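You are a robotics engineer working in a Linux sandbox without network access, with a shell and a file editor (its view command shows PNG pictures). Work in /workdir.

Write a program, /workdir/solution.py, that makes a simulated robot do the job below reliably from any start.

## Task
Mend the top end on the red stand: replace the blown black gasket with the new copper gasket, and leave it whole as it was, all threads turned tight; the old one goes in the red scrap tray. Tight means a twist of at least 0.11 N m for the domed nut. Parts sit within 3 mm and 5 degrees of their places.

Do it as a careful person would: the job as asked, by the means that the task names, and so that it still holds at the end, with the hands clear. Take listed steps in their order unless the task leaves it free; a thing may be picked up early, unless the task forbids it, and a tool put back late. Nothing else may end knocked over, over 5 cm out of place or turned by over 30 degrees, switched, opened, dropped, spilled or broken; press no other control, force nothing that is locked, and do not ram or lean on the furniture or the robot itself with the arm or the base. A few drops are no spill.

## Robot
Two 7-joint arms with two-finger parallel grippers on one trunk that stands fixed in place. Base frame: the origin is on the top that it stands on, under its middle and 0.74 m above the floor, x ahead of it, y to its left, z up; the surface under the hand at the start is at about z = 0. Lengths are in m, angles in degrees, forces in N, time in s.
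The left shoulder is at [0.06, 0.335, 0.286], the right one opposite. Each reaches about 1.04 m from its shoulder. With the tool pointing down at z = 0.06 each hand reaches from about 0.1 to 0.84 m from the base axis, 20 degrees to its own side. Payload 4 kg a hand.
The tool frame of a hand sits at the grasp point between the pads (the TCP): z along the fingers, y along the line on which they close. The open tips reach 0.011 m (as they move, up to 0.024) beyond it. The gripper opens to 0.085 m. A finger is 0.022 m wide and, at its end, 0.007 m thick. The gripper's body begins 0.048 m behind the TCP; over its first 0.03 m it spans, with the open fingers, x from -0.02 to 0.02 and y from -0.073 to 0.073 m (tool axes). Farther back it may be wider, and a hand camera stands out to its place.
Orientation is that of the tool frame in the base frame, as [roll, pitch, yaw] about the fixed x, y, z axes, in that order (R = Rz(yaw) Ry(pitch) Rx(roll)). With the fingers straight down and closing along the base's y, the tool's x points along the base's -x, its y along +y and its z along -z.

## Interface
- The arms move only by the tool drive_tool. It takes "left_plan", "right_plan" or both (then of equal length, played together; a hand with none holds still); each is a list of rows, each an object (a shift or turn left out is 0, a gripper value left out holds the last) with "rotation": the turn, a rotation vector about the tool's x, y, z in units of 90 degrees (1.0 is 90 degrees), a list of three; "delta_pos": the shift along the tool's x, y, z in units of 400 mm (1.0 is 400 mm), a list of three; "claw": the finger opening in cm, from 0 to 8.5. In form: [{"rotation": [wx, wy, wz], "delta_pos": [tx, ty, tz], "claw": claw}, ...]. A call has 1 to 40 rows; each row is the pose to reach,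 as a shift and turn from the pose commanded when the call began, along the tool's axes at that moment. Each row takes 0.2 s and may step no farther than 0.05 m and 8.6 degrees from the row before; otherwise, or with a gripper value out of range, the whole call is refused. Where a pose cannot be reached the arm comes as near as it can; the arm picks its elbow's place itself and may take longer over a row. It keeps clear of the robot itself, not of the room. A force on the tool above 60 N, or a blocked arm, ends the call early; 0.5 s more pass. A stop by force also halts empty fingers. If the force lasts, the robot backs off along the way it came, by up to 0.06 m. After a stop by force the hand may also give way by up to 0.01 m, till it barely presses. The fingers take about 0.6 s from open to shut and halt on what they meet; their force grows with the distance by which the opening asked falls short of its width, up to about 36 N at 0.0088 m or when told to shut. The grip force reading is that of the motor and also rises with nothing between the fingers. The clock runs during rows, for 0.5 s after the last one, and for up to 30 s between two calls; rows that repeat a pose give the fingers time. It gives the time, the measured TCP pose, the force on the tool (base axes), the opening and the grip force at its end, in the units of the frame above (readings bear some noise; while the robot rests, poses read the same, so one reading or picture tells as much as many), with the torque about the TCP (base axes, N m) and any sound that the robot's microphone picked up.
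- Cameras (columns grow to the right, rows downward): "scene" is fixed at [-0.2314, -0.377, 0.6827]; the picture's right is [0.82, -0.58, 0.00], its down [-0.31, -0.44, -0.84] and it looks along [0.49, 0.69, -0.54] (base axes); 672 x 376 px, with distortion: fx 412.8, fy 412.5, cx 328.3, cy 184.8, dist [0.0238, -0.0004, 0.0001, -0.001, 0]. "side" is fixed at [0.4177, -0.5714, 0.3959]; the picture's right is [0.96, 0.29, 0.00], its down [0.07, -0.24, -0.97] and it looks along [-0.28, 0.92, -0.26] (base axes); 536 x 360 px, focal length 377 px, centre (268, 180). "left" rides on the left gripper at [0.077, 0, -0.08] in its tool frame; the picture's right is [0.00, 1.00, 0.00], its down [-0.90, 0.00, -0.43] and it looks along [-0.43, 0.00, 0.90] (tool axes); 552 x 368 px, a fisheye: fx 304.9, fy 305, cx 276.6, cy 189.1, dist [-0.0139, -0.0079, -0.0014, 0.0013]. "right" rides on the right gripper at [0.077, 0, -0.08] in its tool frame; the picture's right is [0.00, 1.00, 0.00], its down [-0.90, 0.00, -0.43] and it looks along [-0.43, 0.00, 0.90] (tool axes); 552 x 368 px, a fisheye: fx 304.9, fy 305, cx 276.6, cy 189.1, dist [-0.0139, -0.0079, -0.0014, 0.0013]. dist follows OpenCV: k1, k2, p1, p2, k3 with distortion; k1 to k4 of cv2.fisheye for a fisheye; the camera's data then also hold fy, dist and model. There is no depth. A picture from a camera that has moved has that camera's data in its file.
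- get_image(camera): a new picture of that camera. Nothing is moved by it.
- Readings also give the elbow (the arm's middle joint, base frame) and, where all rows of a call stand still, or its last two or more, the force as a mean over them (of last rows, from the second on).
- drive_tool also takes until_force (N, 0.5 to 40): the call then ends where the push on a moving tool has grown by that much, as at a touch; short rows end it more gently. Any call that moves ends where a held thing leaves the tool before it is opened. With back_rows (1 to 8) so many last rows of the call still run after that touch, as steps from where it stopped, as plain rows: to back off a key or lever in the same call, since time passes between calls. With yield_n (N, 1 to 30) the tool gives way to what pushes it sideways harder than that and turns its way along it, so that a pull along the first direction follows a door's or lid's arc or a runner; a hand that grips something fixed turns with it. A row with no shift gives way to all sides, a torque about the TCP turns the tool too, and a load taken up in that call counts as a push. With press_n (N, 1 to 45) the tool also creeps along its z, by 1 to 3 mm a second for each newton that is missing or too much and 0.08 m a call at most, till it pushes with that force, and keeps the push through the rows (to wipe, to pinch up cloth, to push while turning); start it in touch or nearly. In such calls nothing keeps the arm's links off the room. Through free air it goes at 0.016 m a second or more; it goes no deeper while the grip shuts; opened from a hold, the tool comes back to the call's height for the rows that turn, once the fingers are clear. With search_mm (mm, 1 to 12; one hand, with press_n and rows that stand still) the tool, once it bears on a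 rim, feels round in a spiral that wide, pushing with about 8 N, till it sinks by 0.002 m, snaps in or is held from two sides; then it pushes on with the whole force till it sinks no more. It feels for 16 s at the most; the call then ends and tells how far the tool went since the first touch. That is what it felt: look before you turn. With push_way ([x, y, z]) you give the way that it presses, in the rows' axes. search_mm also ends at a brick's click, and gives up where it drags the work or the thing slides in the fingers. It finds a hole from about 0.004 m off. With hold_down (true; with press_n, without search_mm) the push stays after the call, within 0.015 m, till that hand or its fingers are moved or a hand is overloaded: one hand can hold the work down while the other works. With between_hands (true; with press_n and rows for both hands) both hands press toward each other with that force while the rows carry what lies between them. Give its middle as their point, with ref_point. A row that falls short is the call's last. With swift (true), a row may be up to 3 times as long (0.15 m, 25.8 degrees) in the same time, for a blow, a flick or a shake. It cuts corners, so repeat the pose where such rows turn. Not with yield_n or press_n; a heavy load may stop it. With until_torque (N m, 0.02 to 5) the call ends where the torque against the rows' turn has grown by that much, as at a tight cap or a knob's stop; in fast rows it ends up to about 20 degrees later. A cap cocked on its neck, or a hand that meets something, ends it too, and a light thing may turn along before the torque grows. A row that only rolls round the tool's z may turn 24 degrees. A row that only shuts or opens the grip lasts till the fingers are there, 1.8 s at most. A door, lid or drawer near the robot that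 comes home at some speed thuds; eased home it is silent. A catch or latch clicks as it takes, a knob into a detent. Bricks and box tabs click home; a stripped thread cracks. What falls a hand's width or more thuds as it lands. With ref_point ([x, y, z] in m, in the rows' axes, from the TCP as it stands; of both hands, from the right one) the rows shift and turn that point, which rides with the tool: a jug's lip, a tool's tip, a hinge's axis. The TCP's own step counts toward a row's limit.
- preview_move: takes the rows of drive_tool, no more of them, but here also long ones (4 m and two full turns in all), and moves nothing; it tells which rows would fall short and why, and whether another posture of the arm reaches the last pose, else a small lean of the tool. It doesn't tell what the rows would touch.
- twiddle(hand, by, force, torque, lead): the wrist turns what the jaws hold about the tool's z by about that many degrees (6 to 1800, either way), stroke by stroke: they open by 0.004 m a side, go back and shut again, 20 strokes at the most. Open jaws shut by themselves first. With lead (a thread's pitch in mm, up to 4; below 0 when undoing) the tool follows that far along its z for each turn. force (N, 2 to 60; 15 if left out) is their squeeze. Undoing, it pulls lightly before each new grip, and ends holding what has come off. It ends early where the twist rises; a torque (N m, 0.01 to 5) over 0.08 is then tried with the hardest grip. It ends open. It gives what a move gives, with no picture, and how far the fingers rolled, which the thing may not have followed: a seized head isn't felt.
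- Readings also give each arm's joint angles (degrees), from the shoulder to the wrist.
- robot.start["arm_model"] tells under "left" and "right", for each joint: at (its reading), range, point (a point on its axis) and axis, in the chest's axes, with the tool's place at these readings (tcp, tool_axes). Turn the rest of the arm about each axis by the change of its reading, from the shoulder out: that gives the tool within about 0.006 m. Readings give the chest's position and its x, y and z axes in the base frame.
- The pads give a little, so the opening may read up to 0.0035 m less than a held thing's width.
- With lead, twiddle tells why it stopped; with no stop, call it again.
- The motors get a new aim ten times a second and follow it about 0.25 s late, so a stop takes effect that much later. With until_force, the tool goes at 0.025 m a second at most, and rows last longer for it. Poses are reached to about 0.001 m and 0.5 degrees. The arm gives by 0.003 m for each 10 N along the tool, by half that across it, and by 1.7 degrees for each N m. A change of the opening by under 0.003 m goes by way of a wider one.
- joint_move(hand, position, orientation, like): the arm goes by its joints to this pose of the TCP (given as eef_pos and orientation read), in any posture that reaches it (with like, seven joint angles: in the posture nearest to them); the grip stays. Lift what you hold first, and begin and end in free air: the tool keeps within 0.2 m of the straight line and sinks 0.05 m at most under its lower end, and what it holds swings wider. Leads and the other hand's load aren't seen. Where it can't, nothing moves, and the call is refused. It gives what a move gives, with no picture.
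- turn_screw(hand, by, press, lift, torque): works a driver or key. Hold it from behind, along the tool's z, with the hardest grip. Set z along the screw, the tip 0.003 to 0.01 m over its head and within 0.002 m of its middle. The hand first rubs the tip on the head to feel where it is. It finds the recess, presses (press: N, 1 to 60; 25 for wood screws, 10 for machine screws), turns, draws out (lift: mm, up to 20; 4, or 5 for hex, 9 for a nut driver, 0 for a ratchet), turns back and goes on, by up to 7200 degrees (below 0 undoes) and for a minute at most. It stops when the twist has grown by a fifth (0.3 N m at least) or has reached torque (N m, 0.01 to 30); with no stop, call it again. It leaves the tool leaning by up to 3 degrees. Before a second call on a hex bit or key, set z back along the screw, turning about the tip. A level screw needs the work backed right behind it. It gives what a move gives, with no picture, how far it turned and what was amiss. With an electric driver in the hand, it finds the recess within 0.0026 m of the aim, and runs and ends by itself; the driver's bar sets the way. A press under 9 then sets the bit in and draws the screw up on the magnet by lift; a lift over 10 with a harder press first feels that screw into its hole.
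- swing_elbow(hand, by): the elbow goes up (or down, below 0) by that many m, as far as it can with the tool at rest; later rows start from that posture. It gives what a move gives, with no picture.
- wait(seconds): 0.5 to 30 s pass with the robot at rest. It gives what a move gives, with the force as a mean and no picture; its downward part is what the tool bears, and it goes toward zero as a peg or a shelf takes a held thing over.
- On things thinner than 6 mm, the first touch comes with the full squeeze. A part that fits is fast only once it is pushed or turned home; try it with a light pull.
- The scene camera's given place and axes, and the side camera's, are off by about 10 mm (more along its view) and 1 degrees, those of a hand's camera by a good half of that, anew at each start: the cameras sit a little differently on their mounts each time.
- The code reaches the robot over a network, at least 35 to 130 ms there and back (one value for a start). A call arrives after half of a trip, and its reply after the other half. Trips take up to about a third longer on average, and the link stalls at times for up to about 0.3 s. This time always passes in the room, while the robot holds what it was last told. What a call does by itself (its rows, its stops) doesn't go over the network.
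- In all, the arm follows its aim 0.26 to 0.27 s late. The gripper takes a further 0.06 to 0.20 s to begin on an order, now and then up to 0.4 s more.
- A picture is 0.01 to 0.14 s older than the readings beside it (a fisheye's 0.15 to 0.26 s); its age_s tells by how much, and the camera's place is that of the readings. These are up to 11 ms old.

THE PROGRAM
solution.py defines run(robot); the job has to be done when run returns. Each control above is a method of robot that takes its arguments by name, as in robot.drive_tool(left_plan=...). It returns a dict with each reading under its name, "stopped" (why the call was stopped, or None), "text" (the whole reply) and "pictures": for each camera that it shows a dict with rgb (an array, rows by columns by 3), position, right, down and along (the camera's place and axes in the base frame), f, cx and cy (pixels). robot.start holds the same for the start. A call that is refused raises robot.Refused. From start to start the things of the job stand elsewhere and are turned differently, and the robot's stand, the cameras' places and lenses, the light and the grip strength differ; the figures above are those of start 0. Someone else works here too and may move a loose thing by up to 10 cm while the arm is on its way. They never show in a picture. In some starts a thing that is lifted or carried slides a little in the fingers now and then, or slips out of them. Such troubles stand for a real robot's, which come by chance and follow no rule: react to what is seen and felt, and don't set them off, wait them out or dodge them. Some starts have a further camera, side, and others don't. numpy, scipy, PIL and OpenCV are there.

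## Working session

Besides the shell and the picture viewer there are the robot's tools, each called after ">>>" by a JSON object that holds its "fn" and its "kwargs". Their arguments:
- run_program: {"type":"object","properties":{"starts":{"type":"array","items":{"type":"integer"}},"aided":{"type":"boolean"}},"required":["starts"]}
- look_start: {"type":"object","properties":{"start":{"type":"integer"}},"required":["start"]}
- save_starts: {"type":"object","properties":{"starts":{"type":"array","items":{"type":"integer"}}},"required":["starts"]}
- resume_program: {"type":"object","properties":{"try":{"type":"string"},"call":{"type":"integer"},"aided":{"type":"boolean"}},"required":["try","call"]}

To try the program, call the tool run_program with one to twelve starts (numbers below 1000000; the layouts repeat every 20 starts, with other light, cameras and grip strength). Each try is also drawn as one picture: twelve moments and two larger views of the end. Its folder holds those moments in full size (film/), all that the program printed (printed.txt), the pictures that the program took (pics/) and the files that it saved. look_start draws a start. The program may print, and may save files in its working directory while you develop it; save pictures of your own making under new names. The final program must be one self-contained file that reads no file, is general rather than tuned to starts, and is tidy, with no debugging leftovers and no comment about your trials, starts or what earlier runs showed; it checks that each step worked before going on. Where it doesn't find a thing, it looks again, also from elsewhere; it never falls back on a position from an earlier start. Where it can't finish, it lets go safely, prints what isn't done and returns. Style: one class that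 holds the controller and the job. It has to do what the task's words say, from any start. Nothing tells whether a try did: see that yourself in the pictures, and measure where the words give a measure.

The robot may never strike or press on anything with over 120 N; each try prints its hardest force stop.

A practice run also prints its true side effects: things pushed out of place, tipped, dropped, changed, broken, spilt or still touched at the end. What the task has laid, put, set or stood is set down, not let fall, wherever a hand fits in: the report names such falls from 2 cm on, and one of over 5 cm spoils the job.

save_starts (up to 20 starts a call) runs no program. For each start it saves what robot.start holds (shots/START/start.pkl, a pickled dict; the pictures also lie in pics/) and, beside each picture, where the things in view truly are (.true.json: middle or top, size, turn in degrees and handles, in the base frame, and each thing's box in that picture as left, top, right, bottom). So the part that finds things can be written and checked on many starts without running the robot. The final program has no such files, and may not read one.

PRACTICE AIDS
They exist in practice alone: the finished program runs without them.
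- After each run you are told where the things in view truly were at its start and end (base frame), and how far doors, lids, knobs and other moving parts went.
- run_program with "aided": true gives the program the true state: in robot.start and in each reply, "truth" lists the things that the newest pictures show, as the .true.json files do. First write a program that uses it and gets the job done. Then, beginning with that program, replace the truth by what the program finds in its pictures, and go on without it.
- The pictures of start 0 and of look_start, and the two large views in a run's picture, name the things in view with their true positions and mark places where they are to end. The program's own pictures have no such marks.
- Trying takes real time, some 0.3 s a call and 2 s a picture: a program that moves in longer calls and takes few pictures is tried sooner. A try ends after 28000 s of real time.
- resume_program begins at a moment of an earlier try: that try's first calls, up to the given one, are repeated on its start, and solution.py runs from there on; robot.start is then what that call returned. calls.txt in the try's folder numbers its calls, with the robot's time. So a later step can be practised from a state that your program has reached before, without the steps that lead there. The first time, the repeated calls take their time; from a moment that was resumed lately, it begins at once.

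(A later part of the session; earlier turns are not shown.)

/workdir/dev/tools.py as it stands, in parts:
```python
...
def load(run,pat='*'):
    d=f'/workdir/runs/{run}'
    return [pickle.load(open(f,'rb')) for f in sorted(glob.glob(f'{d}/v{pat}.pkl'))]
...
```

>>> {"fn": "run_program", "kwargs": {"starts": [209,210,211,212,213,214,215,216,217,218,219,220]}}

```text
start 209: the program ran to its end; ended at 1331 s after 582 calls; force stops 0; side effects: none; picture: runs/048_start209/film.png
truly, at the start (base frame, m): new copper gasket middle [0.429, 0.062, 0.021], turned -99.0 degrees; finned cylinder head middle [0.284, 0.108, 0.129], turned -90.0 degrees; camshaft middle [0.285, 0.115, 0.151], turned -90.0 degrees; rocker carrier middle [0.285, 0.105, 0.162], turned -90.0 degrees; domed nut middle [0.261, 0.134, 0.182], turned -90.0 degrees; domed nut middle [0.309, 0.134, 0.182], turned -90.0 degrees; domed nut middle [0.261, 0.076, 0.182], turned -90.0 degrees; domed nut middle [0.309, 0.076, 0.182], turned -90.0 degrees; blown black gasket middle [0.285, 0.095, 0.097], turned -90.0 degrees; scrap tray top [0.272, -0.085, 0.004], turned -90.0 degrees; red scrap tray middle [0.272, -0.085, 0.012], turned -90.0 degrees; steel parts pan middle [0.415, 0.28, 0.008], turned -90.0 degrees; long steel sleeve middle [0.275, -0.255, 0.02], turned -90.0 degrees; black starter ratchet middle [0.35, -0.25, 0.005], turned -90.0 degrees; wooden gasket rest middle [0.431, 0.078, 0.01], turned -99.0 degrees; ramp plate middle [0.45, -0.25, 0.007], turned -90.0 degrees
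truly, at the end (base frame, m): new copper gasket middle [0.284, 0.095, 0.097], turned -90.0 degrees; finned cylinder head middle [0.285, 0.108, 0.129], turned -91.0 degrees; camshaft middle [0.286, 0.115, 0.151], turned -91.0 degrees; rocker carrier middle [0.284, 0.105, 0.162], turned -90.0 degrees; domed nut middle [0.261, 0.134, 0.182], turned 126.0 degrees; domed nut middle [0.309, 0.134, 0.182], turned 99.0 degrees; domed nut middle [0.261, 0.076, 0.182], turned 120.0 degrees; domed nut middle [0.309, 0.076, 0.182], turned -63.0 degrees; blown black gasket middle [0.27, -0.076, 0.005], turned -90.0 degrees; scrap tray top [0.272, -0.085, 0.004], turned -90.0 degrees; wooden gasket rest middle [0.431, 0.078, 0.01], turned -99.0 degrees; red scrap tray middle [0.272, -0.085, 0.012], turned -90.0 degrees; steel parts pan middle [0.415, 0.28, 0.008], turned -90.0 degrees; beige shorts middle [0.138, 0.611, 0.028], its own corners (two of the hem, then the upper outer ends) [[0.063, 0.603, 0.001], [0.153, 0.704, 0.002], [0.103, 0.661, 0.023], [0.237, 0.65, 0.001]], the middle of its top edge [0.199, 0.665, 0.017], 20% lying open; top end leaflet middle [0.618, 0.146, 0.133], turned -90.0 degrees
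nut 1 is not where it should be: looking for it.
nut 1 is tight: 0.21 N m
nut 2 is tight: 0.24 N m
nut 3 is tight: 0.22 N m
nut 4 is tight: 0.25 N m
The top end is mended.

start 210: the program ran to its end; ended at 1176 s after 495 calls; force stops 0; side effects: none; picture: runs/048_start210/film.png
truly, at the start (base frame, m): new copper gasket middle [0.417, -0.104, 0.021], turned -93.0 degrees; finned cylinder head middle [0.284, 0.109, 0.129], turned -90.0 degrees; camshaft middle [0.285, 0.115, 0.151], turned -90.0 degrees; rocker carrier middle [0.285, 0.105, 0.162], turned -90.0 degrees; domed nut middle [0.261, 0.134, 0.182], turned -90.0 degrees; domed nut middle [0.309, 0.134, 0.182], turned -90.0 degrees; domed nut middle [0.261, 0.076, 0.182], turned -90.0 degrees; domed nut middle [0.309, 0.076, 0.182], turned -90.0 degrees; blown black gasket middle [0.285, 0.095, 0.097], turned -90.0 degrees; scrap tray top [0.267, -0.053, 0.004], turned -99.0 degrees; top end leaflet middle [0.591, 0.149, 0.133], turned -86.0 degrees; steel parts pan middle [0.415, 0.28, 0.008], turned -90.0 degrees; wooden gasket rest middle [0.417, -0.089, 0.01], turned -93.0 degrees; red scrap tray middle [0.267, -0.053, 0.012], turned -99.0 degrees
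truly, at the end (base frame, m): new copper gasket middle [0.285, 0.095, 0.097], turned -90.0 degrees; finned cylinder head middle [0.284, 0.108, 0.129], turned -90.0 degrees; camshaft middle [0.286, 0.115, 0.151], turned -90.0 degrees; rocker carrier middle [0.284, 0.105, 0.162], turned -90.0 degrees; domed nut middle [0.261, 0.134, 0.182], turned 126.0 degrees; domed nut middle [0.309, 0.134, 0.182], turned 118.0 degrees; domed nut middle [0.261, 0.076, 0.182], turned 122.0 degrees; domed nut middle [0.309, 0.076, 0.182], turned 119.0 degrees; blown black gasket middle [0.269, -0.044, 0.005], turned -97.0 degrees; scrap tray top [0.267, -0.053, 0.004], turned -99.0 degrees; red scrap tray middle [0.267, -0.053, 0.012], turned -99.0 degrees; steel parts pan middle [0.415, 0.28, 0.008], turned -90.0 degrees; wooden gasket rest middle [0.417, -0.089, 0.01], turned -93.0 degrees; top end leaflet middle [0.591, 0.149, 0.133], turned -86.0 degrees; beige shorts middle [0.137, 0.611, 0.028], its own corners (two of the hem, then the upper outer ends) [[0.063, 0.603, 0.001], [0.153, 0.704, 0.002], [0.103, 0.661, 0.023], [0.237, 0.65, 0.001]], the middle of its top edge [0.199, 0.665, 0.017], 20% lying open
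nut 1 is tight: 0.21 N m
nut 2 is tight: 0.22 N m
nut 3 is tight: 0.26 N m
nut 4 is tight: 0.23 N m
The top end is mended.

start 211: the program ran to its end; ended at 1196 s after 508 calls; force stops 0; side effects: none; picture: runs/048_start211/film.png
truly, at the start (base frame, m): new copper gasket middle [0.415, -0.05, 0.021], turned -100.0 degrees; finned cylinder head middle [0.284, 0.159, 0.129], turned -90.0 degrees; camshaft middle [0.285, 0.165, 0.151], turned -90.0 degrees; rocker carrier middle [0.285, 0.155, 0.162], turned -90.0 degrees; domed nut middle [0.261, 0.184, 0.182], turned -90.0 degrees; domed nut middle [0.309, 0.184, 0.182], turned -90.0 degrees; domed nut middle [0.261, 0.126, 0.182], turned -90.0 degrees; domed nut middle [0.309, 0.126, 0.182], turned -90.0 degrees; blown black gasket middle [0.285, 0.145, 0.097], turned -90.0 degrees; scrap tray top [0.272, -0.035, 0.004], turned -90.0 degrees; top end leaflet middle [0.587, 0.115, 0.133], turned -90.0 degrees; wooden gasket rest middle [0.418, -0.035, 0.01], turned -100.0 degrees; red scrap tray middle [0.272, -0.035, 0.012], turned -90.0 degrees; steel parts pan middle [0.415, 0.33, 0.008], turned -90.0 degrees; ramp plate middle [0.45, -0.2, 0.007], turned -90.0 degrees; black starter ratchet middle [0.35, -0.2, 0.005], turned -90.0 degrees
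truly, at the end (base frame, m): new copper gasket middle [0.284, 0.145, 0.097], turned -90.0 degrees; finned cylinder head middle [0.284, 0.159, 0.129], turned -90.0 degrees; camshaft middle [0.285, 0.166, 0.151], turned -90.0 degrees; rocker carrier middle [0.284, 0.155, 0.162], turned -90.0 degrees; domed nut middle [0.261, 0.184, 0.182], turned 128.0 degrees; domed nut middle [0.309, 0.184, 0.182], turned 120.0 degrees; domed nut middle [0.261, 0.126, 0.182], turned 124.0 degrees; domed nut middle [0.309, 0.126, 0.182], turned 118.0 degrees; blown black gasket middle [0.272, -0.026, 0.005], turned -90.0 degrees; scrap tray top [0.272, -0.035, 0.004], turned -90.0 degrees; red scrap tray middle [0.272, -0.035, 0.012], turned -90.0 degrees; steel parts pan middle [0.415, 0.33, 0.008], turned -90.0 degrees; wooden gasket rest middle [0.418, -0.035, 0.01], turned -100.0 degrees; top end leaflet middle [0.587, 0.115, 0.133], turned -90.0 degrees; beige shorts middle [0.137, 0.661, 0.028], its own corners (two of the hem, then the upper outer ends) [[0.063, 0.653, 0.001], [0.153, 0.754, 0.002], [0.103, 0.711, 0.023], [0.237, 0.7, 0.001]], the middle of its top edge [0.199, 0.715, 0.017], 20% lying open
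nut 1 is tight: 0.22 N m
nut 2 is tight: 0.24 N m
nut 3 is tight: 0.26 N m
nut 4 is tight: 0.25 N m
The top end is mended.

start 212: the program ran to its end; ended at 1339 s after 608 calls; force stops 0; side effects: none; picture: runs/048_start212/film.png
truly, at the start (base frame, m): new copper gasket middle [0.32, -0.058, 0.021], turned -105.0 degrees; finned cylinder head middle [0.184, 0.108, 0.129], turned -90.0 degrees; camshaft middle [0.185, 0.115, 0.151], turned -90.0 degrees; rocker carrier middle [0.185, 0.105, 0.162], turned -90.0 degrees; domed nut middle [0.161, 0.134, 0.182], turned -90.0 degrees; domed nut middle [0.209, 0.134, 0.182], turned -90.0 degrees; domed nut middle [0.161, 0.076, 0.182], turned -90.0 degrees; domed nut middle [0.209, 0.076, 0.182], turned -90.0 degrees; blown black gasket middle [0.185, 0.095, 0.097], turned -90.0 degrees; scrap tray top [0.172, -0.085, 0.004], turned -90.0 degrees; wooden gasket rest middle [0.324, -0.043, 0.01], turned -105.0 degrees; top end leaflet middle [0.515, 0.119, 0.133], turned -89.0 degrees; ramp plate middle [0.35, -0.25, 0.007], turned -90.0 degrees; red scrap tray middle [0.172, -0.085, 0.012], turned -90.0 degrees; black starter ratchet middle [0.25, -0.25, 0.005], turned -90.0 degrees; steel parts pan middle [0.315, 0.28, 0.008], turned -90.0 degrees
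truly, at the end (base frame, m): new copper gasket middle [0.184, 0.095, 0.097], turned -91.0 degrees; finned cylinder head middle [0.185, 0.108, 0.129], turned -90.0 degrees; camshaft middle [0.186, 0.114, 0.151], turned -90.0 degrees; rocker carrier middle [0.185, 0.105, 0.162], turned -91.0 degrees; domed nut middle [0.161, 0.134, 0.182], turned -153.0 degrees; domed nut middle [0.209, 0.134, 0.182], turned 137.0 degrees; domed nut middle [0.161, 0.076, 0.182], turned 141.0 degrees; domed nut middle [0.209, 0.076, 0.182], turned 134.0 degrees; blown black gasket middle [0.17, -0.094, 0.005], turned 89.0 degrees; scrap tray top [0.172, -0.085, 0.004], turned -90.0 degrees; red scrap tray middle [0.172, -0.085, 0.012], turned -90.0 degrees; wooden gasket rest middle [0.324, -0.043, 0.01], turned -105.0 degrees; steel parts pan middle [0.315, 0.28, 0.008], turned -90.0 degrees; beige shorts middle [0.038, 0.611, 0.028], its own corners (two of the hem, then the upper outer ends) [[-0.037, 0.603, 0.001], [0.053, 0.704, 0.002], [0.003, 0.661, 0.023], [0.137, 0.65, 0.001]], the middle of its top edge [0.099, 0.665, 0.017], 20% lying open; top end leaflet middle [0.515, 0.119, 0.133], turned -89.0 degrees
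nut 2 is not where it should be: looking for it.
nut 1 is tight: 0.20 N m
nut 2 is tight: 0.18 N m
nut 3 is tight: 0.17 N m
nut 4 is tight: 0.16 N m
The top end is mended.

start 213: the program ran to its end; ended at 1290 s after 556 calls; force stops 0; side effects: none; picture: runs/048_start213/film.png
truly, at the start (base frame, m): new copper gasket middle [0.405, -0.081, 0.021], turned -99.0 degrees; finned cylinder head middle [0.284, 0.109, 0.129], turned -90.0 degrees; camshaft middle [0.285, 0.115, 0.151], turned -90.0 degrees; rocker carrier middle [0.285, 0.105, 0.162], turned -90.0 degrees; domed nut middle [0.261, 0.134, 0.182], turned -90.0 degrees; domed nut middle [0.309, 0.134, 0.182], turned -90.0 degrees; domed nut middle [0.261, 0.076, 0.182], turned -90.0 degrees; domed nut middle [0.309, 0.076, 0.182], turned -90.0 degrees; blown black gasket middle [0.285, 0.095, 0.097], turned -90.0 degrees; scrap tray top [0.272, -0.085, 0.004], turned -90.0 degrees; steel parts pan middle [0.415, 0.28, 0.008], turned -90.0 degrees
truly, at the end (base frame, m): new copper gasket middle [0.285, 0.095, 0.097], turned -90.0 degrees; finned cylinder head middle [0.284, 0.109, 0.129], turned -90.0 degrees; camshaft middle [0.285, 0.116, 0.151], turned -90.0 degrees; rocker carrier middle [0.284, 0.105, 0.162], turned -90.0 degrees; domed nut middle [0.261, 0.134, 0.182], turned 108.0 degrees; domed nut middle [0.309, 0.134, 0.182], turned 117.0 degrees; domed nut middle [0.261, 0.076, 0.182], turned 120.0 degrees; domed nut middle [0.309, 0.076, 0.182], turned 117.0 degrees; blown black gasket middle [0.27, -0.076, 0.005], turned -90.0 degrees; scrap tray top [0.272, -0.085, 0.004], turned -90.0 degrees; red scrap tray middle [0.272, -0.085, 0.012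], turned -90.0 degrees; wooden gasket rest middle [0.408, -0.066, 0.01], turned -99.0 degrees; steel parts pan middle [0.415, 0.28, 0.008], turned -90.0 degrees; beige shorts middle [0.137, 0.611, 0.028], its own corners (two of the hem, then the upper outer ends) [[0.063, 0.603, 0.001], [0.153, 0.704, 0.002], [0.103, 0.661, 0.023], [0.237, 0.65, 0.001]], the middle of its top edge [0.199, 0.665, 0.017], 20% lying open; top end leaflet middle [0.602, 0.129, 0.133], turned -86.0 degrees
nut 3 is not where it should be: looking for it.
nut 1 is tight: 0.26 N m
nut 2 is tight: 0.23 N m
nut 3 is tight: 0.23 N m
nut 4 is tight: 0.30 N m
The top end is mended.

start 214: the program ran to its end; ended at 1165 s after 504 calls; force stops 0; side effects: none; picture: runs/048_start214/film.png
truly, at the start (base frame, m): new copper gasket middle [0.317, 0.023, 0.021], turned -90.0 degrees; finned cylinder head middle [0.184, 0.109, 0.129], turned -90.0 degrees; camshaft middle [0.185, 0.115, 0.151], turned -90.0 degrees; rocker carrier middle [0.185, 0.105, 0.162], turned -90.0 degrees; domed nut middle [0.161, 0.134, 0.182], turned -90.0 degrees; domed nut middle [0.209, 0.134, 0.182], turned -90.0 degrees; domed nut middle [0.161, 0.076, 0.182], turned -90.0 degrees; domed nut middle [0.209, 0.076, 0.182], turned -90.0 degrees; blown black gasket middle [0.185, 0.095, 0.097], turned -90.0 degrees; scrap tray top [0.172, -0.085, 0.004], turned -90.0 degrees; top end leaflet middle [0.518, 0.086, 0.133], turned -90.0 degrees
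truly, at the end (base frame, m): new copper gasket middle [0.185, 0.094, 0.097], turned -90.0 degrees; finned cylinder head middle [0.184, 0.108, 0.129], turned -90.0 degrees; camshaft middle [0.185, 0.114, 0.151], turned -90.0 degrees; rocker carrier middle [0.184, 0.105, 0.162], turned -90.0 degrees; domed nut middle [0.161, 0.134, 0.182], turned 144.0 degrees; domed nut middle [0.209, 0.134, 0.182], turned 137.0 degrees; domed nut middle [0.161, 0.076, 0.182], turned 143.0 degrees; domed nut middle [0.209, 0.076, 0.182], turned 138.0 degrees; blown black gasket middle [0.172, -0.091, 0.005], turned 90.0 degrees; scrap tray top [0.172, -0.085, 0.004], turned -90.0 degrees; wooden gasket rest middle [0.317, 0.038, 0.01], turned -90.0 degrees; red scrap tray middle [0.172, -0.085, 0.012], turned -90.0 degrees; steel parts pan middle [0.315, 0.28, 0.008], turned -90.0 degrees; beige shorts middle [0.037, 0.611, 0.028], its own corners (two of the hem, then the upper outer ends) [[-0.037, 0.603, 0.001], [0.053, 0.704, 0.002], [0.003, 0.661, 0.023], [0.137, 0.65, 0.001]], the middle of its top edge [0.099, 0.665, 0.017], 20% lying open; top end leaflet middle [0.518, 0.086, 0.133], turned -90.0 degrees
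nut 1 is tight: 0.16 N m
nut 2 is tight: 0.17 N m
nut 3 is tight: 0.20 N m
nut 4 is tight: 0.16 N m
The top end is mended.

start 215: the program ran to its end; ended at 1276 s after 573 calls; force stops 0; side effects: none; picture: runs/048_start215/film.png
truly, at the start (base frame, m): new copper gasket middle [0.341, 0.012, 0.021], turned -99.0 degrees; finned cylinder head middle [0.184, 0.109, 0.129], turned -90.0 degrees; camshaft middle [0.185, 0.115, 0.151], turned -90.0 degrees; rocker carrier middle [0.185, 0.105, 0.162], turned -90.0 degrees; domed nut middle [0.161, 0.134, 0.182], turned -90.0 degrees; domed nut middle [0.209, 0.134, 0.182], turned -90.0 degrees; domed nut middle [0.161, 0.076, 0.182], turned -90.0 degrees; domed nut middle [0.209, 0.076, 0.182], turned -90.0 degrees; blown black gasket middle [0.185, 0.095, 0.097], turned -90.0 degrees; scrap tray top [0.172, -0.085, 0.004], turned -90.0 degrees; top end leaflet middle [0.519, 0.164, 0.133], turned -91.0 degrees
truly, at the end (base frame, m): new copper gasket middle [0.185, 0.095, 0.097], turned -90.0 degrees; finned cylinder head middle [0.184, 0.108, 0.129], turned -90.0 degrees; camshaft middle [0.185, 0.115, 0.151], turned -90.0 degrees; rocker carrier middle [0.184, 0.105, 0.162], turned -90.0 degrees; domed nut middle [0.161, 0.134, 0.182], turned 137.0 degrees; domed nut middle [0.209, 0.134, 0.182], turned 130.0 degrees; domed nut middle [0.161, 0.076, 0.182], turned -167.0 degrees; domed nut middle [0.209, 0.076, 0.182], turned 131.0 degrees; blown black gasket middle [0.173, -0.091, 0.005], turned 89.0 degrees; scrap tray top [0.172, -0.085, 0.004], turned -90.0 degrees; red scrap tray middle [0.172, -0.085, 0.012], turned -90.0 degrees; wooden gasket rest middle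 [0.343, 0.027, 0.01], turned -99.0 degrees; steel parts pan middle [0.315, 0.28, 0.008], turned -90.0 degrees; beige shorts middle [0.037, 0.611, 0.028], its own corners (two of the hem, then the upper outer ends) [[-0.037, 0.603, 0.001], [0.053, 0.704, 0.002], [0.003, 0.661, 0.023], [0.137, 0.65, 0.001]], the middle of its top edge [0.099, 0.665, 0.017], 20% lying open; top end leaflet middle [0.519, 0.164, 0.133], turned -91.0 degrees
nut 4 is not where it should be: looking for it.
nut 1 is tight: 0.23 N m
nut 2 is tight: 0.24 N m
nut 3 is tight: 0.21 N m
nut 4 is tight: 0.21 N m
The top end is mended.

start 216: the program ran to its end; ended at 1188 s after 503 calls; force stops 0; side effects: none; picture: runs/048_start216/film.png
truly, at the start (base frame, m): new copper gasket middle [0.346, 0.028, 0.021], turned -92.0 degrees; finned cylinder head middle [0.234, 0.208, 0.129], turned -90.0 degrees; camshaft middle [0.235, 0.215, 0.151], turned -90.0 degrees; rocker carrier middle [0.235, 0.205, 0.162], turned -90.0 degrees; domed nut middle [0.211, 0.234, 0.182], turned -90.0 degrees; domed nut middle [0.259, 0.234, 0.182], turned -90.0 degrees; domed nut middle [0.211, 0.176, 0.182], turned -90.0 degrees; domed nut middle [0.259, 0.176, 0.182], turned -90.0 degrees; blown black gasket middle [0.235, 0.195, 0.097], turned -90.0 degrees; scrap tray top [0.222, 0.015, 0.004], turned -90.0 degrees
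truly, at the end (base frame, m): new copper gasket middle [0.234, 0.194, 0.097], turned -90.0 degrees; finned cylinder head middle [0.233, 0.209, 0.129], turned -90.0 degrees; camshaft middle [0.235, 0.216, 0.151], turned -90.0 degrees; rocker carrier middle [0.235, 0.206, 0.162], turned -90.0 degrees; domed nut middle [0.211, 0.234, 0.182], turned 137.0 degrees; domed nut middle [0.259, 0.234, 0.182], turned 132.0 degrees; domed nut middle [0.211, 0.176, 0.182], turned 135.0 degrees; domed nut middle [0.259, 0.176, 0.182], turned 130.0 degrees; blown black gasket middle [0.222, 0.024, 0.005], turned -90.0 degrees; scrap tray top [0.222, 0.015, 0.004], turned -90.0 degrees; red scrap tray middle [0.222, 0.015, 0.012], turned -90.0 degrees; wooden gasket rest middle [0.347, 0.043, 0.01], turned -92.0 degrees; steel parts pan middle [0.365, 0.38, 0.008], turned -90.0 degrees; top end leaflet middle [0.529, 0.251, 0.133], turned -91.0 degrees; beige shorts middle [0.088, 0.711, 0.028], its own corners (two of the hem, then the upper outer ends) [[0.013, 0.703, 0.001], [0.103, 0.804, 0.002], [0.053, 0.761, 0.023], [0.187, 0.75, 0.001]], the middle of its top edge [0.149, 0.765, 0.017], 20% lying open
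nut 1 is tight: 0.19 N m
nut 2 is tight: 0.19 N m
nut 3 is tight: 0.18 N m
nut 4 is tight: 0.17 N m
The top end is mended.

start 217: the program ran to its end; ended at 1334 s after 596 calls; force stops 0; side effects: none; picture: runs/048_start217/film.png
truly, at the start (base frame, m): new copper gasket middle [0.306, -0.109, 0.021], turned -101.0 degrees; finned cylinder head middle [0.184, 0.108, 0.129], turned -90.0 degrees; camshaft middle [0.185, 0.115, 0.151], turned -90.0 degrees; rocker carrier middle [0.185, 0.105, 0.162], turned -90.0 degrees; domed nut middle [0.161, 0.134, 0.182], turned -90.0 degrees; domed nut middle [0.209, 0.134, 0.182], turned -90.0 degrees; domed nut middle [0.161, 0.076, 0.182], turned -90.0 degrees; domed nut middle [0.209, 0.076, 0.182], turned -90.0 degrees; blown black gasket middle [0.185, 0.095, 0.097], turned -90.0 degrees; scrap tray top [0.172, -0.085, 0.004], turned -90.0 degrees; top end leaflet middle [0.496, 0.034, 0.133], turned -87.0 degrees; wooden gasket rest middle [0.309, -0.094, 0.01], turned -101.0 degrees; steel parts pan middle [0.315, 0.28, 0.008], turned -90.0 degrees; ramp plate middle [0.35, -0.25, 0.007], turned -90.0 degrees
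truly, at the end (base frame, m): new copper gasket middle [0.184, 0.095, 0.097], turned -90.0 degrees; finned cylinder head middle [0.184, 0.109, 0.129], turned -90.0 degrees; camshaft middle [0.185, 0.115, 0.151], turned -90.0 degrees; rocker carrier middle [0.184, 0.105, 0.162], turned -90.0 degrees; domed nut middle [0.161, 0.134, 0.182], turned 138.0 degrees; domed nut middle [0.209, 0.134, 0.182], turned 130.0 degrees; domed nut middle [0.161, 0.076, 0.182], turned -107.0 degrees; domed nut middle [0.209, 0.076, 0.182], turned 9.0 degrees; blown black gasket middle [0.171, -0.09, 0.005], turned 89.0 degrees; scrap tray top [0.172, -0.085, 0.004], turned -90.0 degrees; red scrap tray middle [0.172, -0.085, 0.012], turned -90.0 degrees; steel parts pan middle [0.315, 0.28, 0.008], turned -90.0 degrees; wooden gasket rest middle [0.309, -0.094, 0.01], turned -101.0 degrees; beige shorts middle [0.038, 0.611, 0.028], its own corners (two of the hem, then the upper outer ends) [[-0.037, 0.603, 0.001], [0.053, 0.704, 0.002], [0.003, 0.661, 0.023], [0.137, 0.65, 0.001]], the middle of its top edge [0.099, 0.665, 0.017], 20% lying open; top end leaflet middle [0.496, 0.034, 0.133], turned -87.0 degrees
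The nut has slipped out of the fingers.
nut 1 is not where it should be: looking for it.
nut 1 is tight: 0.24 N m
nut 2 is tight: 0.25 N m
nut 3 is tight: 0.22 N m
nut 4 is tight: 0.23 N m
The top end is mended.

start 218: the program ran to its end; ended at 1458 s after 705 calls; force stops 0; side effects: none; picture: runs/048_start218/film.png
truly, at the start (base frame, m): new copper gasket middle [0.306, -0.068, 0.021], turned -86.0 degrees; finned cylinder head middle [0.184, 0.108, 0.129], turned -90.0 degrees; camshaft middle [0.185, 0.115, 0.151], turned -90.0 degrees; rocker carrier middle [0.185, 0.105, 0.162], turned -90.0 degrees; domed nut middle [0.161, 0.134, 0.182], turned -90.0 degrees; domed nut middle [0.209, 0.134, 0.182], turned -90.0 degrees; domed nut middle [0.161, 0.076, 0.182], turned -90.0 degrees; domed nut middle [0.209, 0.076, 0.182], turned -90.0 degrees; blown black gasket middle [0.185, 0.095, 0.097], turned -90.0 degrees; scrap tray top [0.172, -0.085, 0.004], turned -90.0 degrees; top end leaflet middle [0.49, 0.128, 0.133], turned -93.0 degrees; wooden gasket rest middle [0.305, -0.052, 0.01], turned -86.0 degrees; red scrap tray middle [0.172, -0.085, 0.012], turned -90.0 degrees; ramp plate middle [0.35, -0.25, 0.007], turned -90.0 degrees; steel parts pan middle [0.315, 0.28, 0.008], turned -90.0 degrees; black starter ratchet middle [0.25, -0.25, 0.005], turned -90.0 degrees
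truly, at the end (base frame, m): new copper gasket middle [0.185, 0.094, 0.097], turned -90.0 degrees; finned cylinder head middle [0.185, 0.108, 0.129], turned -90.0 degrees; camshaft middle [0.186, 0.114, 0.151], turned -90.0 degrees; rocker carrier middle [0.184, 0.104, 0.162], turned -90.0 degrees; domed nut middle [0.161, 0.134, 0.182], turned 143.0 degrees; domed nut middle [0.209, 0.134, 0.182], turned 135.0 degrees; domed nut middle [0.344, -0.091, 0.015], turned 75.0 degrees; domed nut middle [0.209, 0.076, 0.182], turned 136.0 degrees; blown black gasket middle [0.173, -0.094, 0.005], turned 90.0 degrees; scrap tray top [0.172, -0.085, 0.004], turned -90.0 degrees; beige shorts middle [0.038, 0.611, 0.028], its own corners (two of the hem, then the upper outer ends) [[-0.037, 0.603, 0.001], [0.053, 0.704, 0.002], [0.003, 0.661, 0.023], [0.137, 0.65, 0.001]], the middle of its top edge [0.099, 0.665, 0.017], 20% lying open; top end leaflet middle [0.49, 0.128, 0.133], turned -93.0 degrees; wooden gasket rest middle [0.305, -0.052, 0.01], turned -86.0 degrees
The nut has slipped out of the fingers.
nut 4 is not where it should be: looking for it.
Could not screw on the nuts: nut 4 cannot be found.
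nut 4 is not where it should be: looking for it.
Could not screw on the nuts: nut 4 cannot be found.
nut 4 is not where it should be: looking for it.
Could not screw on the nuts: nut 4 cannot be found.
Stopped. Not done: screw on the nuts, check that the nuts are tight, inspect the work.

start 219: the program ran to its end; ended at 1204 s after 511 calls; force stops 0; side effects: none; picture: runs/048_start219/film.png
truly, at the start (base frame, m): new copper gasket middle [0.389, -0.083, 0.021], turned -73.0 degrees; finned cylinder head middle [0.234, 0.109, 0.129], turned -90.0 degrees; camshaft middle [0.235, 0.115, 0.151], turned -90.0 degrees; rocker carrier middle [0.235, 0.105, 0.162], turned -90.0 degrees; domed nut middle [0.211, 0.134, 0.182], turned -90.0 degrees; domed nut middle [0.259, 0.134, 0.182], turned -90.0 degrees; domed nut middle [0.211, 0.076, 0.182], turned -90.0 degrees; domed nut middle [0.259, 0.076, 0.182], turned -90.0 degrees; blown black gasket middle [0.235, 0.095, 0.097], turned -90.0 degrees; scrap tray top [0.222, -0.085, 0.004], turned -90.0 degrees; wooden gasket rest middle [0.384, -0.068, 0.01], turned -73.0 degrees; top end leaflet middle [0.554, 0.035, 0.133], turned -90.0 degrees; red scrap tray middle [0.222, -0.085, 0.012], turned -90.0 degrees; ramp plate middle [0.4, -0.25, 0.007], turned -90.0 degrees; black starter ratchet middle [0.3, -0.25, 0.005], turned -90.0 degrees; long steel sleeve middle [0.225, -0.255, 0.02], turned -90.0 degrees
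truly, at the end (base frame, m): new copper gasket middle [0.236, 0.095, 0.097], turned -90.0 degrees; finned cylinder head middle [0.235, 0.109, 0.129], turned -90.0 degrees; camshaft middle [0.236, 0.116, 0.151], turned -90.0 degrees; rocker carrier middle [0.236, 0.106, 0.162], turned -90.0 degrees; domed nut middle [0.211, 0.134, 0.182], turned 134.0 degrees; domed nut middle [0.259, 0.134, 0.182], turned 128.0 degrees; domed nut middle [0.211, 0.076, 0.182], turned 130.0 degrees; domed nut middle [0.259, 0.076, 0.182], turned 126.0 degrees; blown black gasket middle [0.223, -0.093, 0.005], turned 90.0 degrees; scrap tray top [0.222, -0.085, 0.004], turned -90.0 degrees; red scrap tray middle [0.222, -0.085, 0.012], turned -90.0 degrees; steel parts pan middle [0.365, 0.28, 0.008], turned -90.0 degrees; wooden gasket rest middle [0.384, -0.068, 0.01], turned -73.0 degrees; beige shorts middle [0.087, 0.611, 0.028], its own corners (two of the hem, then the upper outer ends) [[0.013, 0.603, 0.001], [0.103, 0.704, 0.002], [0.053, 0.661, 0.023], [0.187, 0.65, 0.001]], the middle of its top edge [0.149, 0.665, 0.017], 20% lying open; top end leaflet middle [0.554, 0.035, 0.133], turned -90.0 degrees
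nut 1 is tight: 0.20 N m
nut 2 is tight: 0.19 N m
nut 3 is tight: 0.22 N m
nut 4 is tight: 0.20 N m
The top end is mended.

start 220: the program ran to its end; ended at 1200 s after 521 calls; force stops 0; side effects: none; picture: runs/048_start220/film.png
truly, at the start (base frame, m): new copper gasket middle [0.328, 0.023, 0.021], turned -78.0 degrees; finned cylinder head middle [0.184, 0.209, 0.129], turned -90.0 degrees; camshaft middle [0.185, 0.215, 0.151], turned -90.0 degrees; rocker carrier middle [0.185, 0.205, 0.162], turned -90.0 degrees; domed nut middle [0.161, 0.234, 0.182], turned -90.0 degrees; domed nut middle [0.209, 0.234, 0.182], turned -90.0 degrees; domed nut middle [0.161, 0.176, 0.182], turned -90.0 degrees; domed nut middle [0.209, 0.176, 0.182], turned -90.0 degrees; blown black gasket middle [0.185, 0.195, 0.097], turned -90.0 degrees; scrap tray top [0.172, 0.015, 0.004], turned -90.0 degrees; top end leaflet middle [0.511, 0.147, 0.133], turned -94.0 degrees; wooden gasket rest middle [0.325, 0.039, 0.01], turned -78.0 degrees; steel parts pan middle [0.315, 0.38, 0.008], turned -90.0 degrees; folded grey shorts middle [0.342, 0.712, 0.024], turned 1.0 degrees; ramp plate middle [0.35, -0.15, 0.007], turned -90.0 degrees
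truly, at the end (base frame, m): new copper gasket middle [0.185, 0.195, 0.097], turned -90.0 degrees; finned cylinder head middle [0.184, 0.208, 0.129], turned -90.0 degrees; camshaft middle [0.185, 0.214, 0.151], turned -90.0 degrees; rocker carrier middle [0.184, 0.205, 0.162], turned -90.0 degrees; domed nut middle [0.161, 0.234, 0.182], turned -103.0 degrees; domed nut middle [0.209, 0.234, 0.182], turned 128.0 degrees; domed nut middle [0.161, 0.176, 0.182], turned 119.0 degrees; domed nut middle [0.209, 0.176, 0.182], turned 129.0 degrees; blown black gasket middle [0.172, 0.025, 0.005], turned -91.0 degrees; scrap tray top [0.172, 0.015, 0.004], turned -90.0 degrees; red scrap tray middle [0.172, 0.015, 0.012], turned -90.0 degrees; steel parts pan middle [0.315, 0.38, 0.008], turned -90.0 degrees; wooden gasket rest middle [0.325, 0.039, 0.01], turned -78.0 degrees; beige shorts middle [0.037, 0.711, 0.028], its own corners (two of the hem, then the upper outer ends) [[-0.037, 0.703, 0.001], [0.053, 0.804, 0.002], [0.003, 0.761, 0.023], [0.137, 0.75, 0.001]], the middle of its top edge [0.099, 0.765, 0.017], 20% lying open; top end leaflet middle [0.511, 0.147, 0.133], turned -94.0 degrees
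nut 1 is tight: 0.22 N m
nut 2 is tight: 0.25 N m
nut 3 is tight: 0.24 N m
nut 4 is tight: 0.22 N m
The top end is mended.
```

View /workdir/runs/048_start218/film.png

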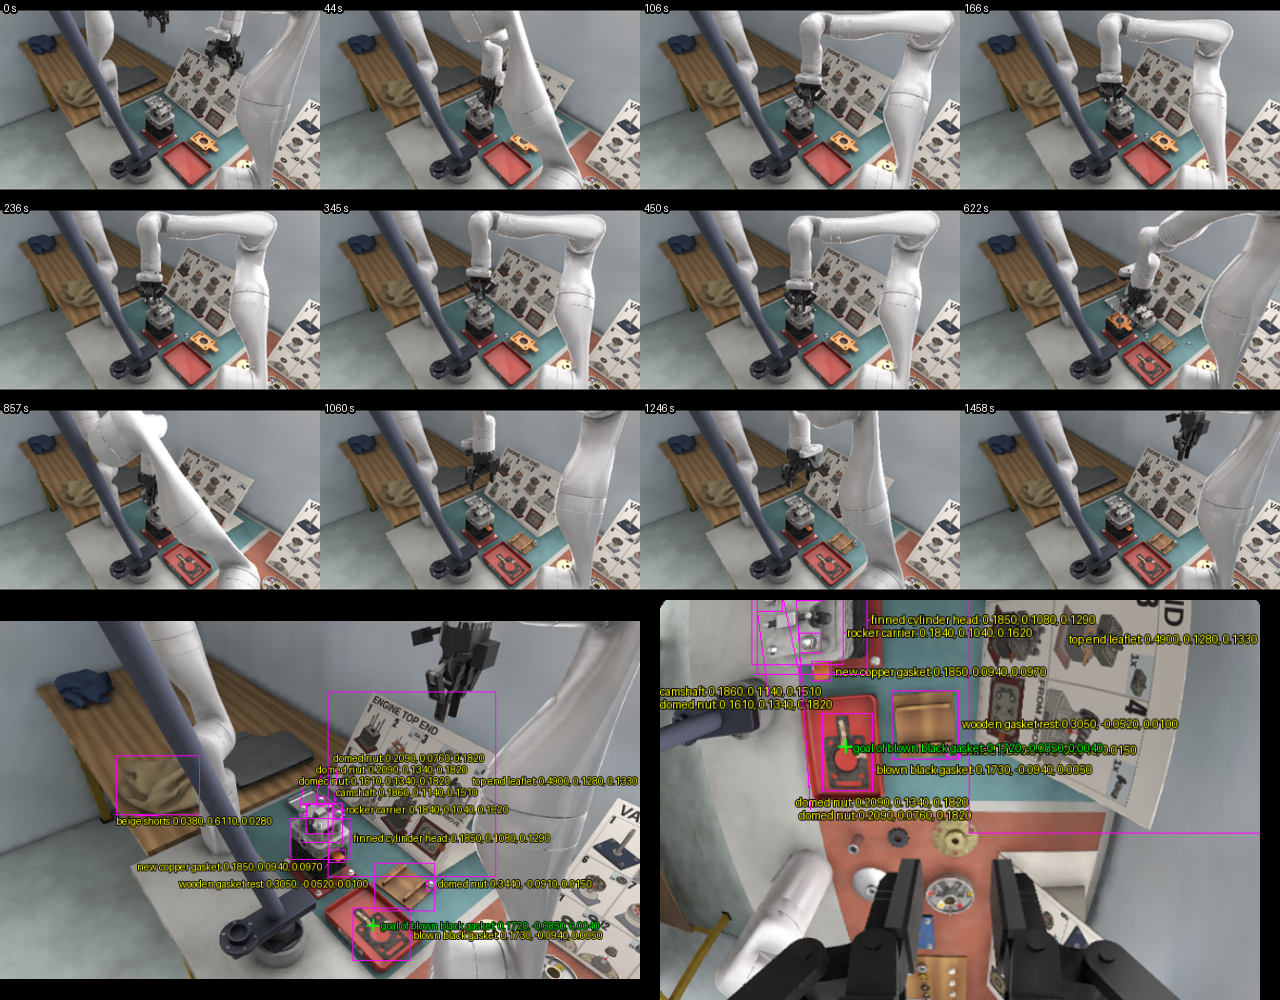

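```bash
cd /workdir; ls runs/048_start218/pics | tr '\n' ' '; echo; grep -n get_image runs/048_start218/calls.txt | tail -60 | tr '\n' ';'; cat dev/mk.sh; ls dev
```

```text
000_left.json 000_left.png 000_right.json 000_right.png 000_scene.json 000_scene.png 000_side.json 000_side.png 006_right.json 006_right.png 012_right.json 012_right.png 017_right.json 017_right.png 021_right.json 021_right.png 026_right.json 026_right.png 030_right.json 030_right.png 072_right.json 072_right.png 115_right.json 115_right.png 154_right.json 154_right.png 191_right.json 191_right.png 197_right.json 197_right.png 205_right.json 205_right.png 207_right.json 207_right.png 221_right.json 221_right.png 228_right.json 228_right.png 232_right.json 232_right.png 237_right.json 237_right.png 238_right.json 238_right.png 247_right.json 247_right.png 249_right.json 249_right.png 252_right.json 252_right.png 260_right.json 260_right.png 268_right.json 268_right.png 274_right.json 274_right.png 279_right.json 279_right.png 286_right.json 286_right.png 294_right.json 294_right.png 296_right.json 296_right.png 303_right.json 303_right.png 307_right.json 307_right.png 310_right.json 310_right.png 318_right.json 318_right.png 324_right.json 324_right.png 374_right.json 374_right.png 427_right.json 427_right.png 475_right.json 475_right.png 489_right.json 489_right.png 493_right.json 493_right.png 497_right.json 497_right.png 502_right.json 502_right.png 506_right.json 506_right.png 510_right.json 510_right.png 514_right.json 514_right.png 518_right.json 518_right.png 522_right.json 522_right.png 526_right.json 526_right.png 530_right.json 530_right.png 534_right.json 534_right.png 538_right.json 538_right.png 553_right.json 553_right.png 576_right.json 576_right.png 580_right.json 580_right.png 585_right.json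 585_right.png 589_right.json 589_right.png 593_right.json 593_right.png 597_right.json 597_right.png 601_right.json 601_right.png 609_right.json 609_right.png 613_right.json 613_right.png 617_right.json 617_right.png 621_right.json 621_right.png 625_right.json 625_right.png 629_right.json 629_right.png 633_right.json 633_right.png 648_right.json 648_right.png 670_right.json 670_right.png 674_right.json 674_right.png 678_right.json 678_right.png 682_right.json 682_right.png 686_right.json 686_right.png 690_right.json 690_right.png 694_right.json 694_right.png 702_right.json 702_right.png 706_right.json 706_right.png 710_right.json 710_right.png 714_right.json 714_right.png 718_right.json 718_right.png 722_right.json 722_right.png 726_right.json 726_right.png 733_right.json 733_right.png 744_right.json 744_right.png 
221:221 590.6 s get_image;229:229 601.6 s get_image;235:235 609.5 s get_image;240:240 618.2 s get_image;246:246 622.1 s get_image;254:254 628.2 s get_image;256:256 628.6 s get_image;263:263 639.8 s get_image;267:267 645.1 s get_image;270:270 652.5 s get_image;277:277 656.7 s get_image;283:283 665.4 s get_image;330:330 785.0 s get_image;380:380 909.3 s get_image;426:426 1029.1 s get_image;440:440 1048.5 s get_image;444:444 1053.6 s get_image;448:448 1056.3 s get_image;452:452 1060.0 s get_image;456:456 1063.7 s get_image;460:460 1066.4 s get_image;464:464 1070.5 s get_image;468:468 1083.8 s get_image;472:472 1086.5 s get_image;476:476 1090.2 s get_image;480:480 1093.9 s get_image;484:484 1096.6 s get_image;488:488 1100.7 s get_image;502:502 1132.7 s get_image;525:525 1175.0 s get_image;529:529 1180.3 s get_image;533:533 1183.0 s get_image;537:537 1186.6 s get_image;541:541 1190.3 s get_image;545:545 1193.0 s get_image;549:549 1197.1 s get_image;557:557 1218.0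 s get_image;561:561 1223.0 s get_image;565:565 1225.7 s get_image;569:569 1229.5 s get_image;573:573 1233.2 s get_image;577:577 1236.0 s get_image;581:581 1240.0 s get_image;595:595 1273.7 s get_image;616:616 1315.2 s get_image;620:620 1320.5 s get_image;624:624 1323.2 s get_image;628:628 1326.9 s get_image;632:632 1330.6 s get_image;636:636 1333.3 s get_image;640:640 1337.4 s get_image;648:648 1358.9 s get_image;652:652 1363.7 s get_image;656:656 1366.4 s get_image;660:660 1370.2 s get_image;664:664 1373.8 s get_image;668:668 1376.5 s get_image;672:672 1380.7 s get_image;678:678 1395.9 s get_image;689:689 1425.8 s get_image;#!/bin/bash
cd /workdir/dev
{ cat job.py; echo; echo "TRACE = 'leave_gasket take_from_stud comes_off measure_engine measure_stroke unscrew park_nut find_nut fetch_nut start_nut run_down tighten approach take see_held spot see_nut still_stands recover_nut pinch_nut hover_over_nut lower_onto_studs set_down in_tray lay_in_tray put_down choose_spot $*'.split()"; cat tail.py; } > ../solution.py
python -c "import ast;ast.parse(open('/workdir/solution.py').read())"
D.pkl
E12.pkl
M12.pkl
N14.pkl
N19.pkl
S.pkl
base.py
base2.py
base3.py
e1.py
e2.py
e3.py
e4.py
e5.py
e6.py
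e7.py
e8.py
e9.py
eye.py
geo.py
job.py
job_v1.py
job_v10.py
job_v11.py
job_v12.py
job_v13.py
job_v2.py
job_v3.py
job_v4.py
job_v5.py
job_v6.py
job_v7.py
job_v8.py
job_v9.py
lg.sh
m0.npy
m1.npy
mk.sh
mock.py
mock2.py
models.py
ns.sh
p1.py
p10.py
p11.py
p12.py
p13.py
p14.py
p15.py
p16.py
p17.py
p18.py
p19.py
p2.py
p20.py
p21.py
p22.py
p3.py
p4.py
p5.py
p6.py
p7.py
p8.py
p9.py
pl.py
q1.py
q10.py
q11.py
q12.py
q13.py
q2.py
q3.py
q4.py
q5.py
q6.py
q7.py
q8.py
q9.py
rb.py
sh.sh
st31.pkl
st47.pkl
t0.py
t1.py
t10.py
t11.py
t12.py
t13.py
t14.py
t15.py
t16.py
t17.py
t18.py
t19.py
t2.py
t20.py
t21.py
t22.py
t23.py
t24.py
t25.py
t26.py
t27.py
t28.py
t29.py
t3.py
t30.py
t31.py
t32.py
t33.py
t34.py
t4.py
t40.py
t41.py
t42.py
t43.py
t44.py
t45.py
t46.py
t5.py
t6.py
t7.py
t8.py
t9.py
tail.py
tints.pkl
tools.py
u1.py
u2.py
u3.py
u4.py
u5.py
v1.py
w1.py
w2.py
w3.py
w3.txt
w3a.txt
w3b.txt
w5.py
x1.py
x10.py
x11.py
x12.py
x13.py
x14.py
x15.py
x2.py
x3.py
x4.py
x5.py
x6.py
x7.py
x8.py
x9.py
```

```bash
cd /workdir; python - <<'E'
from PIL import Image
import json, numpy as np
d='runs/048_start218/pics/'
names=['006','012','017','021','026','030','493','497','502','506','510','514']
W=Image.new('RGB',(552*3,368*4))
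for i,n in enumerate(names):
    W.paste(Image.open(d+n+'_right.png'),(552*(i%3),368*(i//3)))
W.save('/tmp/m218.png')
for n in ['475','489','553','576','601','648','733','744']:
    print(n,json.load(open(d+n+'_right.json'))['position'])
E
sed -n 420,505p runs/048_start218/calls.txt | tr '\n' ';'; cat dev/tail.py; cat dev/x15.py
```

```text
475 [0.3157, -0.1317, 0.1598]
489 [0.2404, -0.0669, 0.1599]
553 [0.1893, -0.0138, 0.1583]
576 [0.2399, -0.0667, 0.1584]
601 [0.1864, 0.0342, 0.3792]
648 [0.2103, -0.0672, 0.161]
733 [0.1449, -0.0791, 0.1281]
744 [0.2122, -0.0681, 0.157]
420 1021.9 s drive_tool;421 1022.0 s preview_move;422 1022.1 s preview_move;423 1027.3 s drive_tool;424 1028.2 s drive_tool;425 1029.0 s drive_tool;426 1029.1 s get_image;427 1029.3 s preview_move;428 1030.9 s drive_tool;429 1033.0 s drive_tool;430 1034.4 s drive_tool;431 1034.4 s preview_move;432 1034.5 s preview_move;433 1039.0 s drive_tool;434 1039.2 s preview_move;435 1039.2 s preview_move;436 1042.2 s drive_tool;437 1043.0 s drive_tool;438 1043.8 s drive_tool;439 1048.4 s drive_tool;440 1048.5 s get_image;441 1048.8 s preview_move;442 1048.9 s preview_move;443 1053.5 s drive_tool;444 1053.6 s get_image;445 1053.7 s preview_move;446 1053.8 s preview_move;447 1056.2 s drive_tool;448 1056.3 s get_image;449 1056.4 s preview_move;450 1056.5 s preview_move;451 1059.9 s drive_tool;452 1060.0 s get_image;453 1060.1 s preview_move;454 1060.2 s preview_move;455 1063.6 s drive_tool;456 1063.7 s get_image;457 1063.8 s preview_move;458 1063.9 s preview_move;459 1066.3 s drive_tool;460 1066.4 s get_image;461 1066.5 s preview_move;462 1066.6 s preview_move;463 1070.4 s drive_tool;464 1070.5 s get_image;465 1075.5 s preview_move;466 1075.7 s preview_move;467 1083.7 s drive_tool;468 1083.8 s get_image;469 1083.9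 s preview_move;470 1084.0 s preview_move;471 1086.4 s drive_tool;472 1086.5 s get_image;473 1086.6 s preview_move;474 1086.7 s preview_move;475 1090.1 s drive_tool;476 1090.2 s get_image;477 1090.3 s preview_move;478 1090.4 s preview_move;479 1093.8 s drive_tool;480 1093.9 s get_image;481 1094.0 s preview_move;482 1094.1 s preview_move;483 1096.5 s drive_tool;484 1096.6 s get_image;485 1096.7 s preview_move;486 1096.8 s preview_move;487 1100.6 s drive_tool;488 1100.7 s get_image;489 1106.0 s preview_move;490 1106.1 s preview_move;491 1110.2 s drive_tool;492 1111.0 s drive_tool;493 1111.8 s drive_tool;494 1114.5 s drive_tool;495 1114.7 s preview_move;496 1114.8 s preview_move;497 1123.6 s drive_tool;498 1126.6 s drive_tool;499 1127.4 s drive_tool;500 1128.2 s drive_tool;501 1132.7 s drive_tool;502 1132.7 s get_image;503 1133.2 s preview_move;504 1133.3 s preview_move;505 1141.9 s drive_tool;

# ---- development logging (not part of the final program)
import pickle, sys, traceback, time
LOG = open('log.txt', 'w', buffering=1)
def fmt(x, d=1):
    if isinstance(x, dict): return x.get('name', 'dict')
    if isinstance(x, tuple) and len(x) == 2 and getattr(x[1], 'shape', None) == (3, 3):
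        return f'{fmt(x[0])}/{np.round(Rotation.from_matrix(x[1]).as_euler("xyz", degrees=True), 1).tolist()}'.replace(' ', '')
    if isinstance(x, np.ndarray) and x.shape == (3,): return str(np.round(x * 1000, d).tolist()).replace(' ', '')
    if isinstance(x, (tuple, list)) and len(x) < 5: return '(' + ' '.join(fmt(y) for y in x) + ')'
    if isinstance(x, (float, np.floating)): return f'{x:.3f}'
    if isinstance(x, (bool, np.bool_, int, str, type(None))): return str(x)
    return '.'
def chain():
    f, names = sys._getframe(2), []
    while f:
        if f.f_code.co_name in vars(TopEndRepair) and f.f_code.co_name not in ('repair', 'drive', 'move'): names.append(f.f_code.co_name)
        f = f.f_back
    return names
class Spy:
    def __init__(s, robot): s.r, s.start, s.Refused, s.n, s.last, s.k = robot, robot.start, robot.Refused, 0, robot.start, 0
    def __getattr__(s, name):
        def call(**kw):
            r = getattr(s.r, name)(**kw); s.k += 1
            if name == 'preview_move':
                if r.get('right hand would fall short'): print('      preview', len(kw['right_plan']), str(r['right hand would fall short'])[:110], file=LOG)
            elif name == 'get_image':
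                p = dict(r['pictures'][kw['camera']]); p.update({k: v for k, v in s.last.items() if k.startswith('right_') or k == 't'})
                p['truth'], p['tag'] = r.get('truth'), '.'.join(chain()[::-1][:-1][-2:]); pickle.dump(p, open(f'v{s.n:03d}.pkl', 'wb'))
                print(f'   PIC {s.n} {p["tag"]}', file=LOG); s.n += 1
            else:
                s.last = r; o = {k: v for k, v in kw.items() if k not in ('right_plan', 'position', 'orientation', 'like')}
                sound = {k[:24]: str(v)[:90] for k, v in r.items() if 'sound' in k or 'heard' in k or 'out of reach' in k}
                print(f'#{s.k} {r["t"]:.1f} {"<".join(chain()[:2])} n{len(kw.get("right_plan", []))} {fmt(np.array(r["right_eef_pos"]))} h{wrap(r["right_orientation"][2]):.1f} F{r["right_contact_force"]} M{r["right_moment"]} o{r["right_opening"]*1000:.1f} g{r["right_grasp_force"]} {o or ""} {"STOP " + r["stopped"][:110] if r["stopped"] else ""} {sound or ""} J{r["right_joint angles"]}'.replace(', ', ','), file=LOG)
            return r
        return call
def traced(name):
    inner = getattr(TopEndRepair, name)
    def outer(self, *a, **k):
        try: out = inner(self, *a, **k)
        except Exception as e:
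            print(f'  = {name} RAISED {e!r}', file=LOG); raise
        extra = ''
        if name == 'see_held' and self.held: extra = fmt(self.held_pose()) + ' rel ' + fmt(self.held[1:])
        if name == 'measure_engine' and self.engine: extra = fmt(self.engine) + str(self.mount.round(4)); pickle.dump((self.mount, self.engine, self.poses, self.bench, self.taken), open('state.pkl', 'wb'))
        if name in ('measure_stroke', 'park_nut', 'fetch_nut', 'still_stands'): extra = ' '.join(f'{k}={fmt(v)}' for k, v in a[0].items() if k != 'name')
        print(f'  = {name}({" ".join(fmt(x) for x in a if not (isinstance(x, dict) and "image" in x))}) -> {fmt(out)} {extra}', file=LOG)
        return out
    setattr(TopEndRepair, name, outer)
for _name in TRACE:
    if hasattr(TopEndRepair, _name): traced(_name)
def run(robot):
    try: TopEndRepair(Spy(robot)).repair()
    except Exception:
        print(traceback.format_exc()[-900:]); print(traceback.format_exc(), file=LOG)

def restore(c, run):
    import pickle, types
    real, reading = c.robot, c.reading
    for i in range(6):
        p = pickle.load(open(f'/workdir/runs/{run}/v00{i}.pkl', 'rb'))
        c.robot = types.SimpleNamespace(get_image=lambda camera, p=p: {'pictures': {'right': p}}); c.reading = p
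        c.adopt_measured_pose(); c.overviews.append(c.look())
    c.robot, c.reading = real, reading; c.adopt_measured_pose()
    c.mount, c.engine, c.poses, c.bench, c.taken = pickle.load(open(f'/workdir/runs/{run}/state.pkl', 'rb'))
    c.gasket_seat = raised(c.engine, GASKET_SEAT)
    c.nuts = [{'name': f'nut {n}', 'stud': s} for n, s in enumerate(placed(c.engine, STUD_PLACES), 1)]
def run(robot):
    c = TopEndRepair(Spy(robot)); restore(c, '041_start122')
    nut = c.nuts[3]; nut.update(place=level(c.fingertips()), heading=60, centred=False)
    try:
        c.put_on_nut(nut); print('nut on')
    except Exception: print(traceback.format_exc()[-700:])
```

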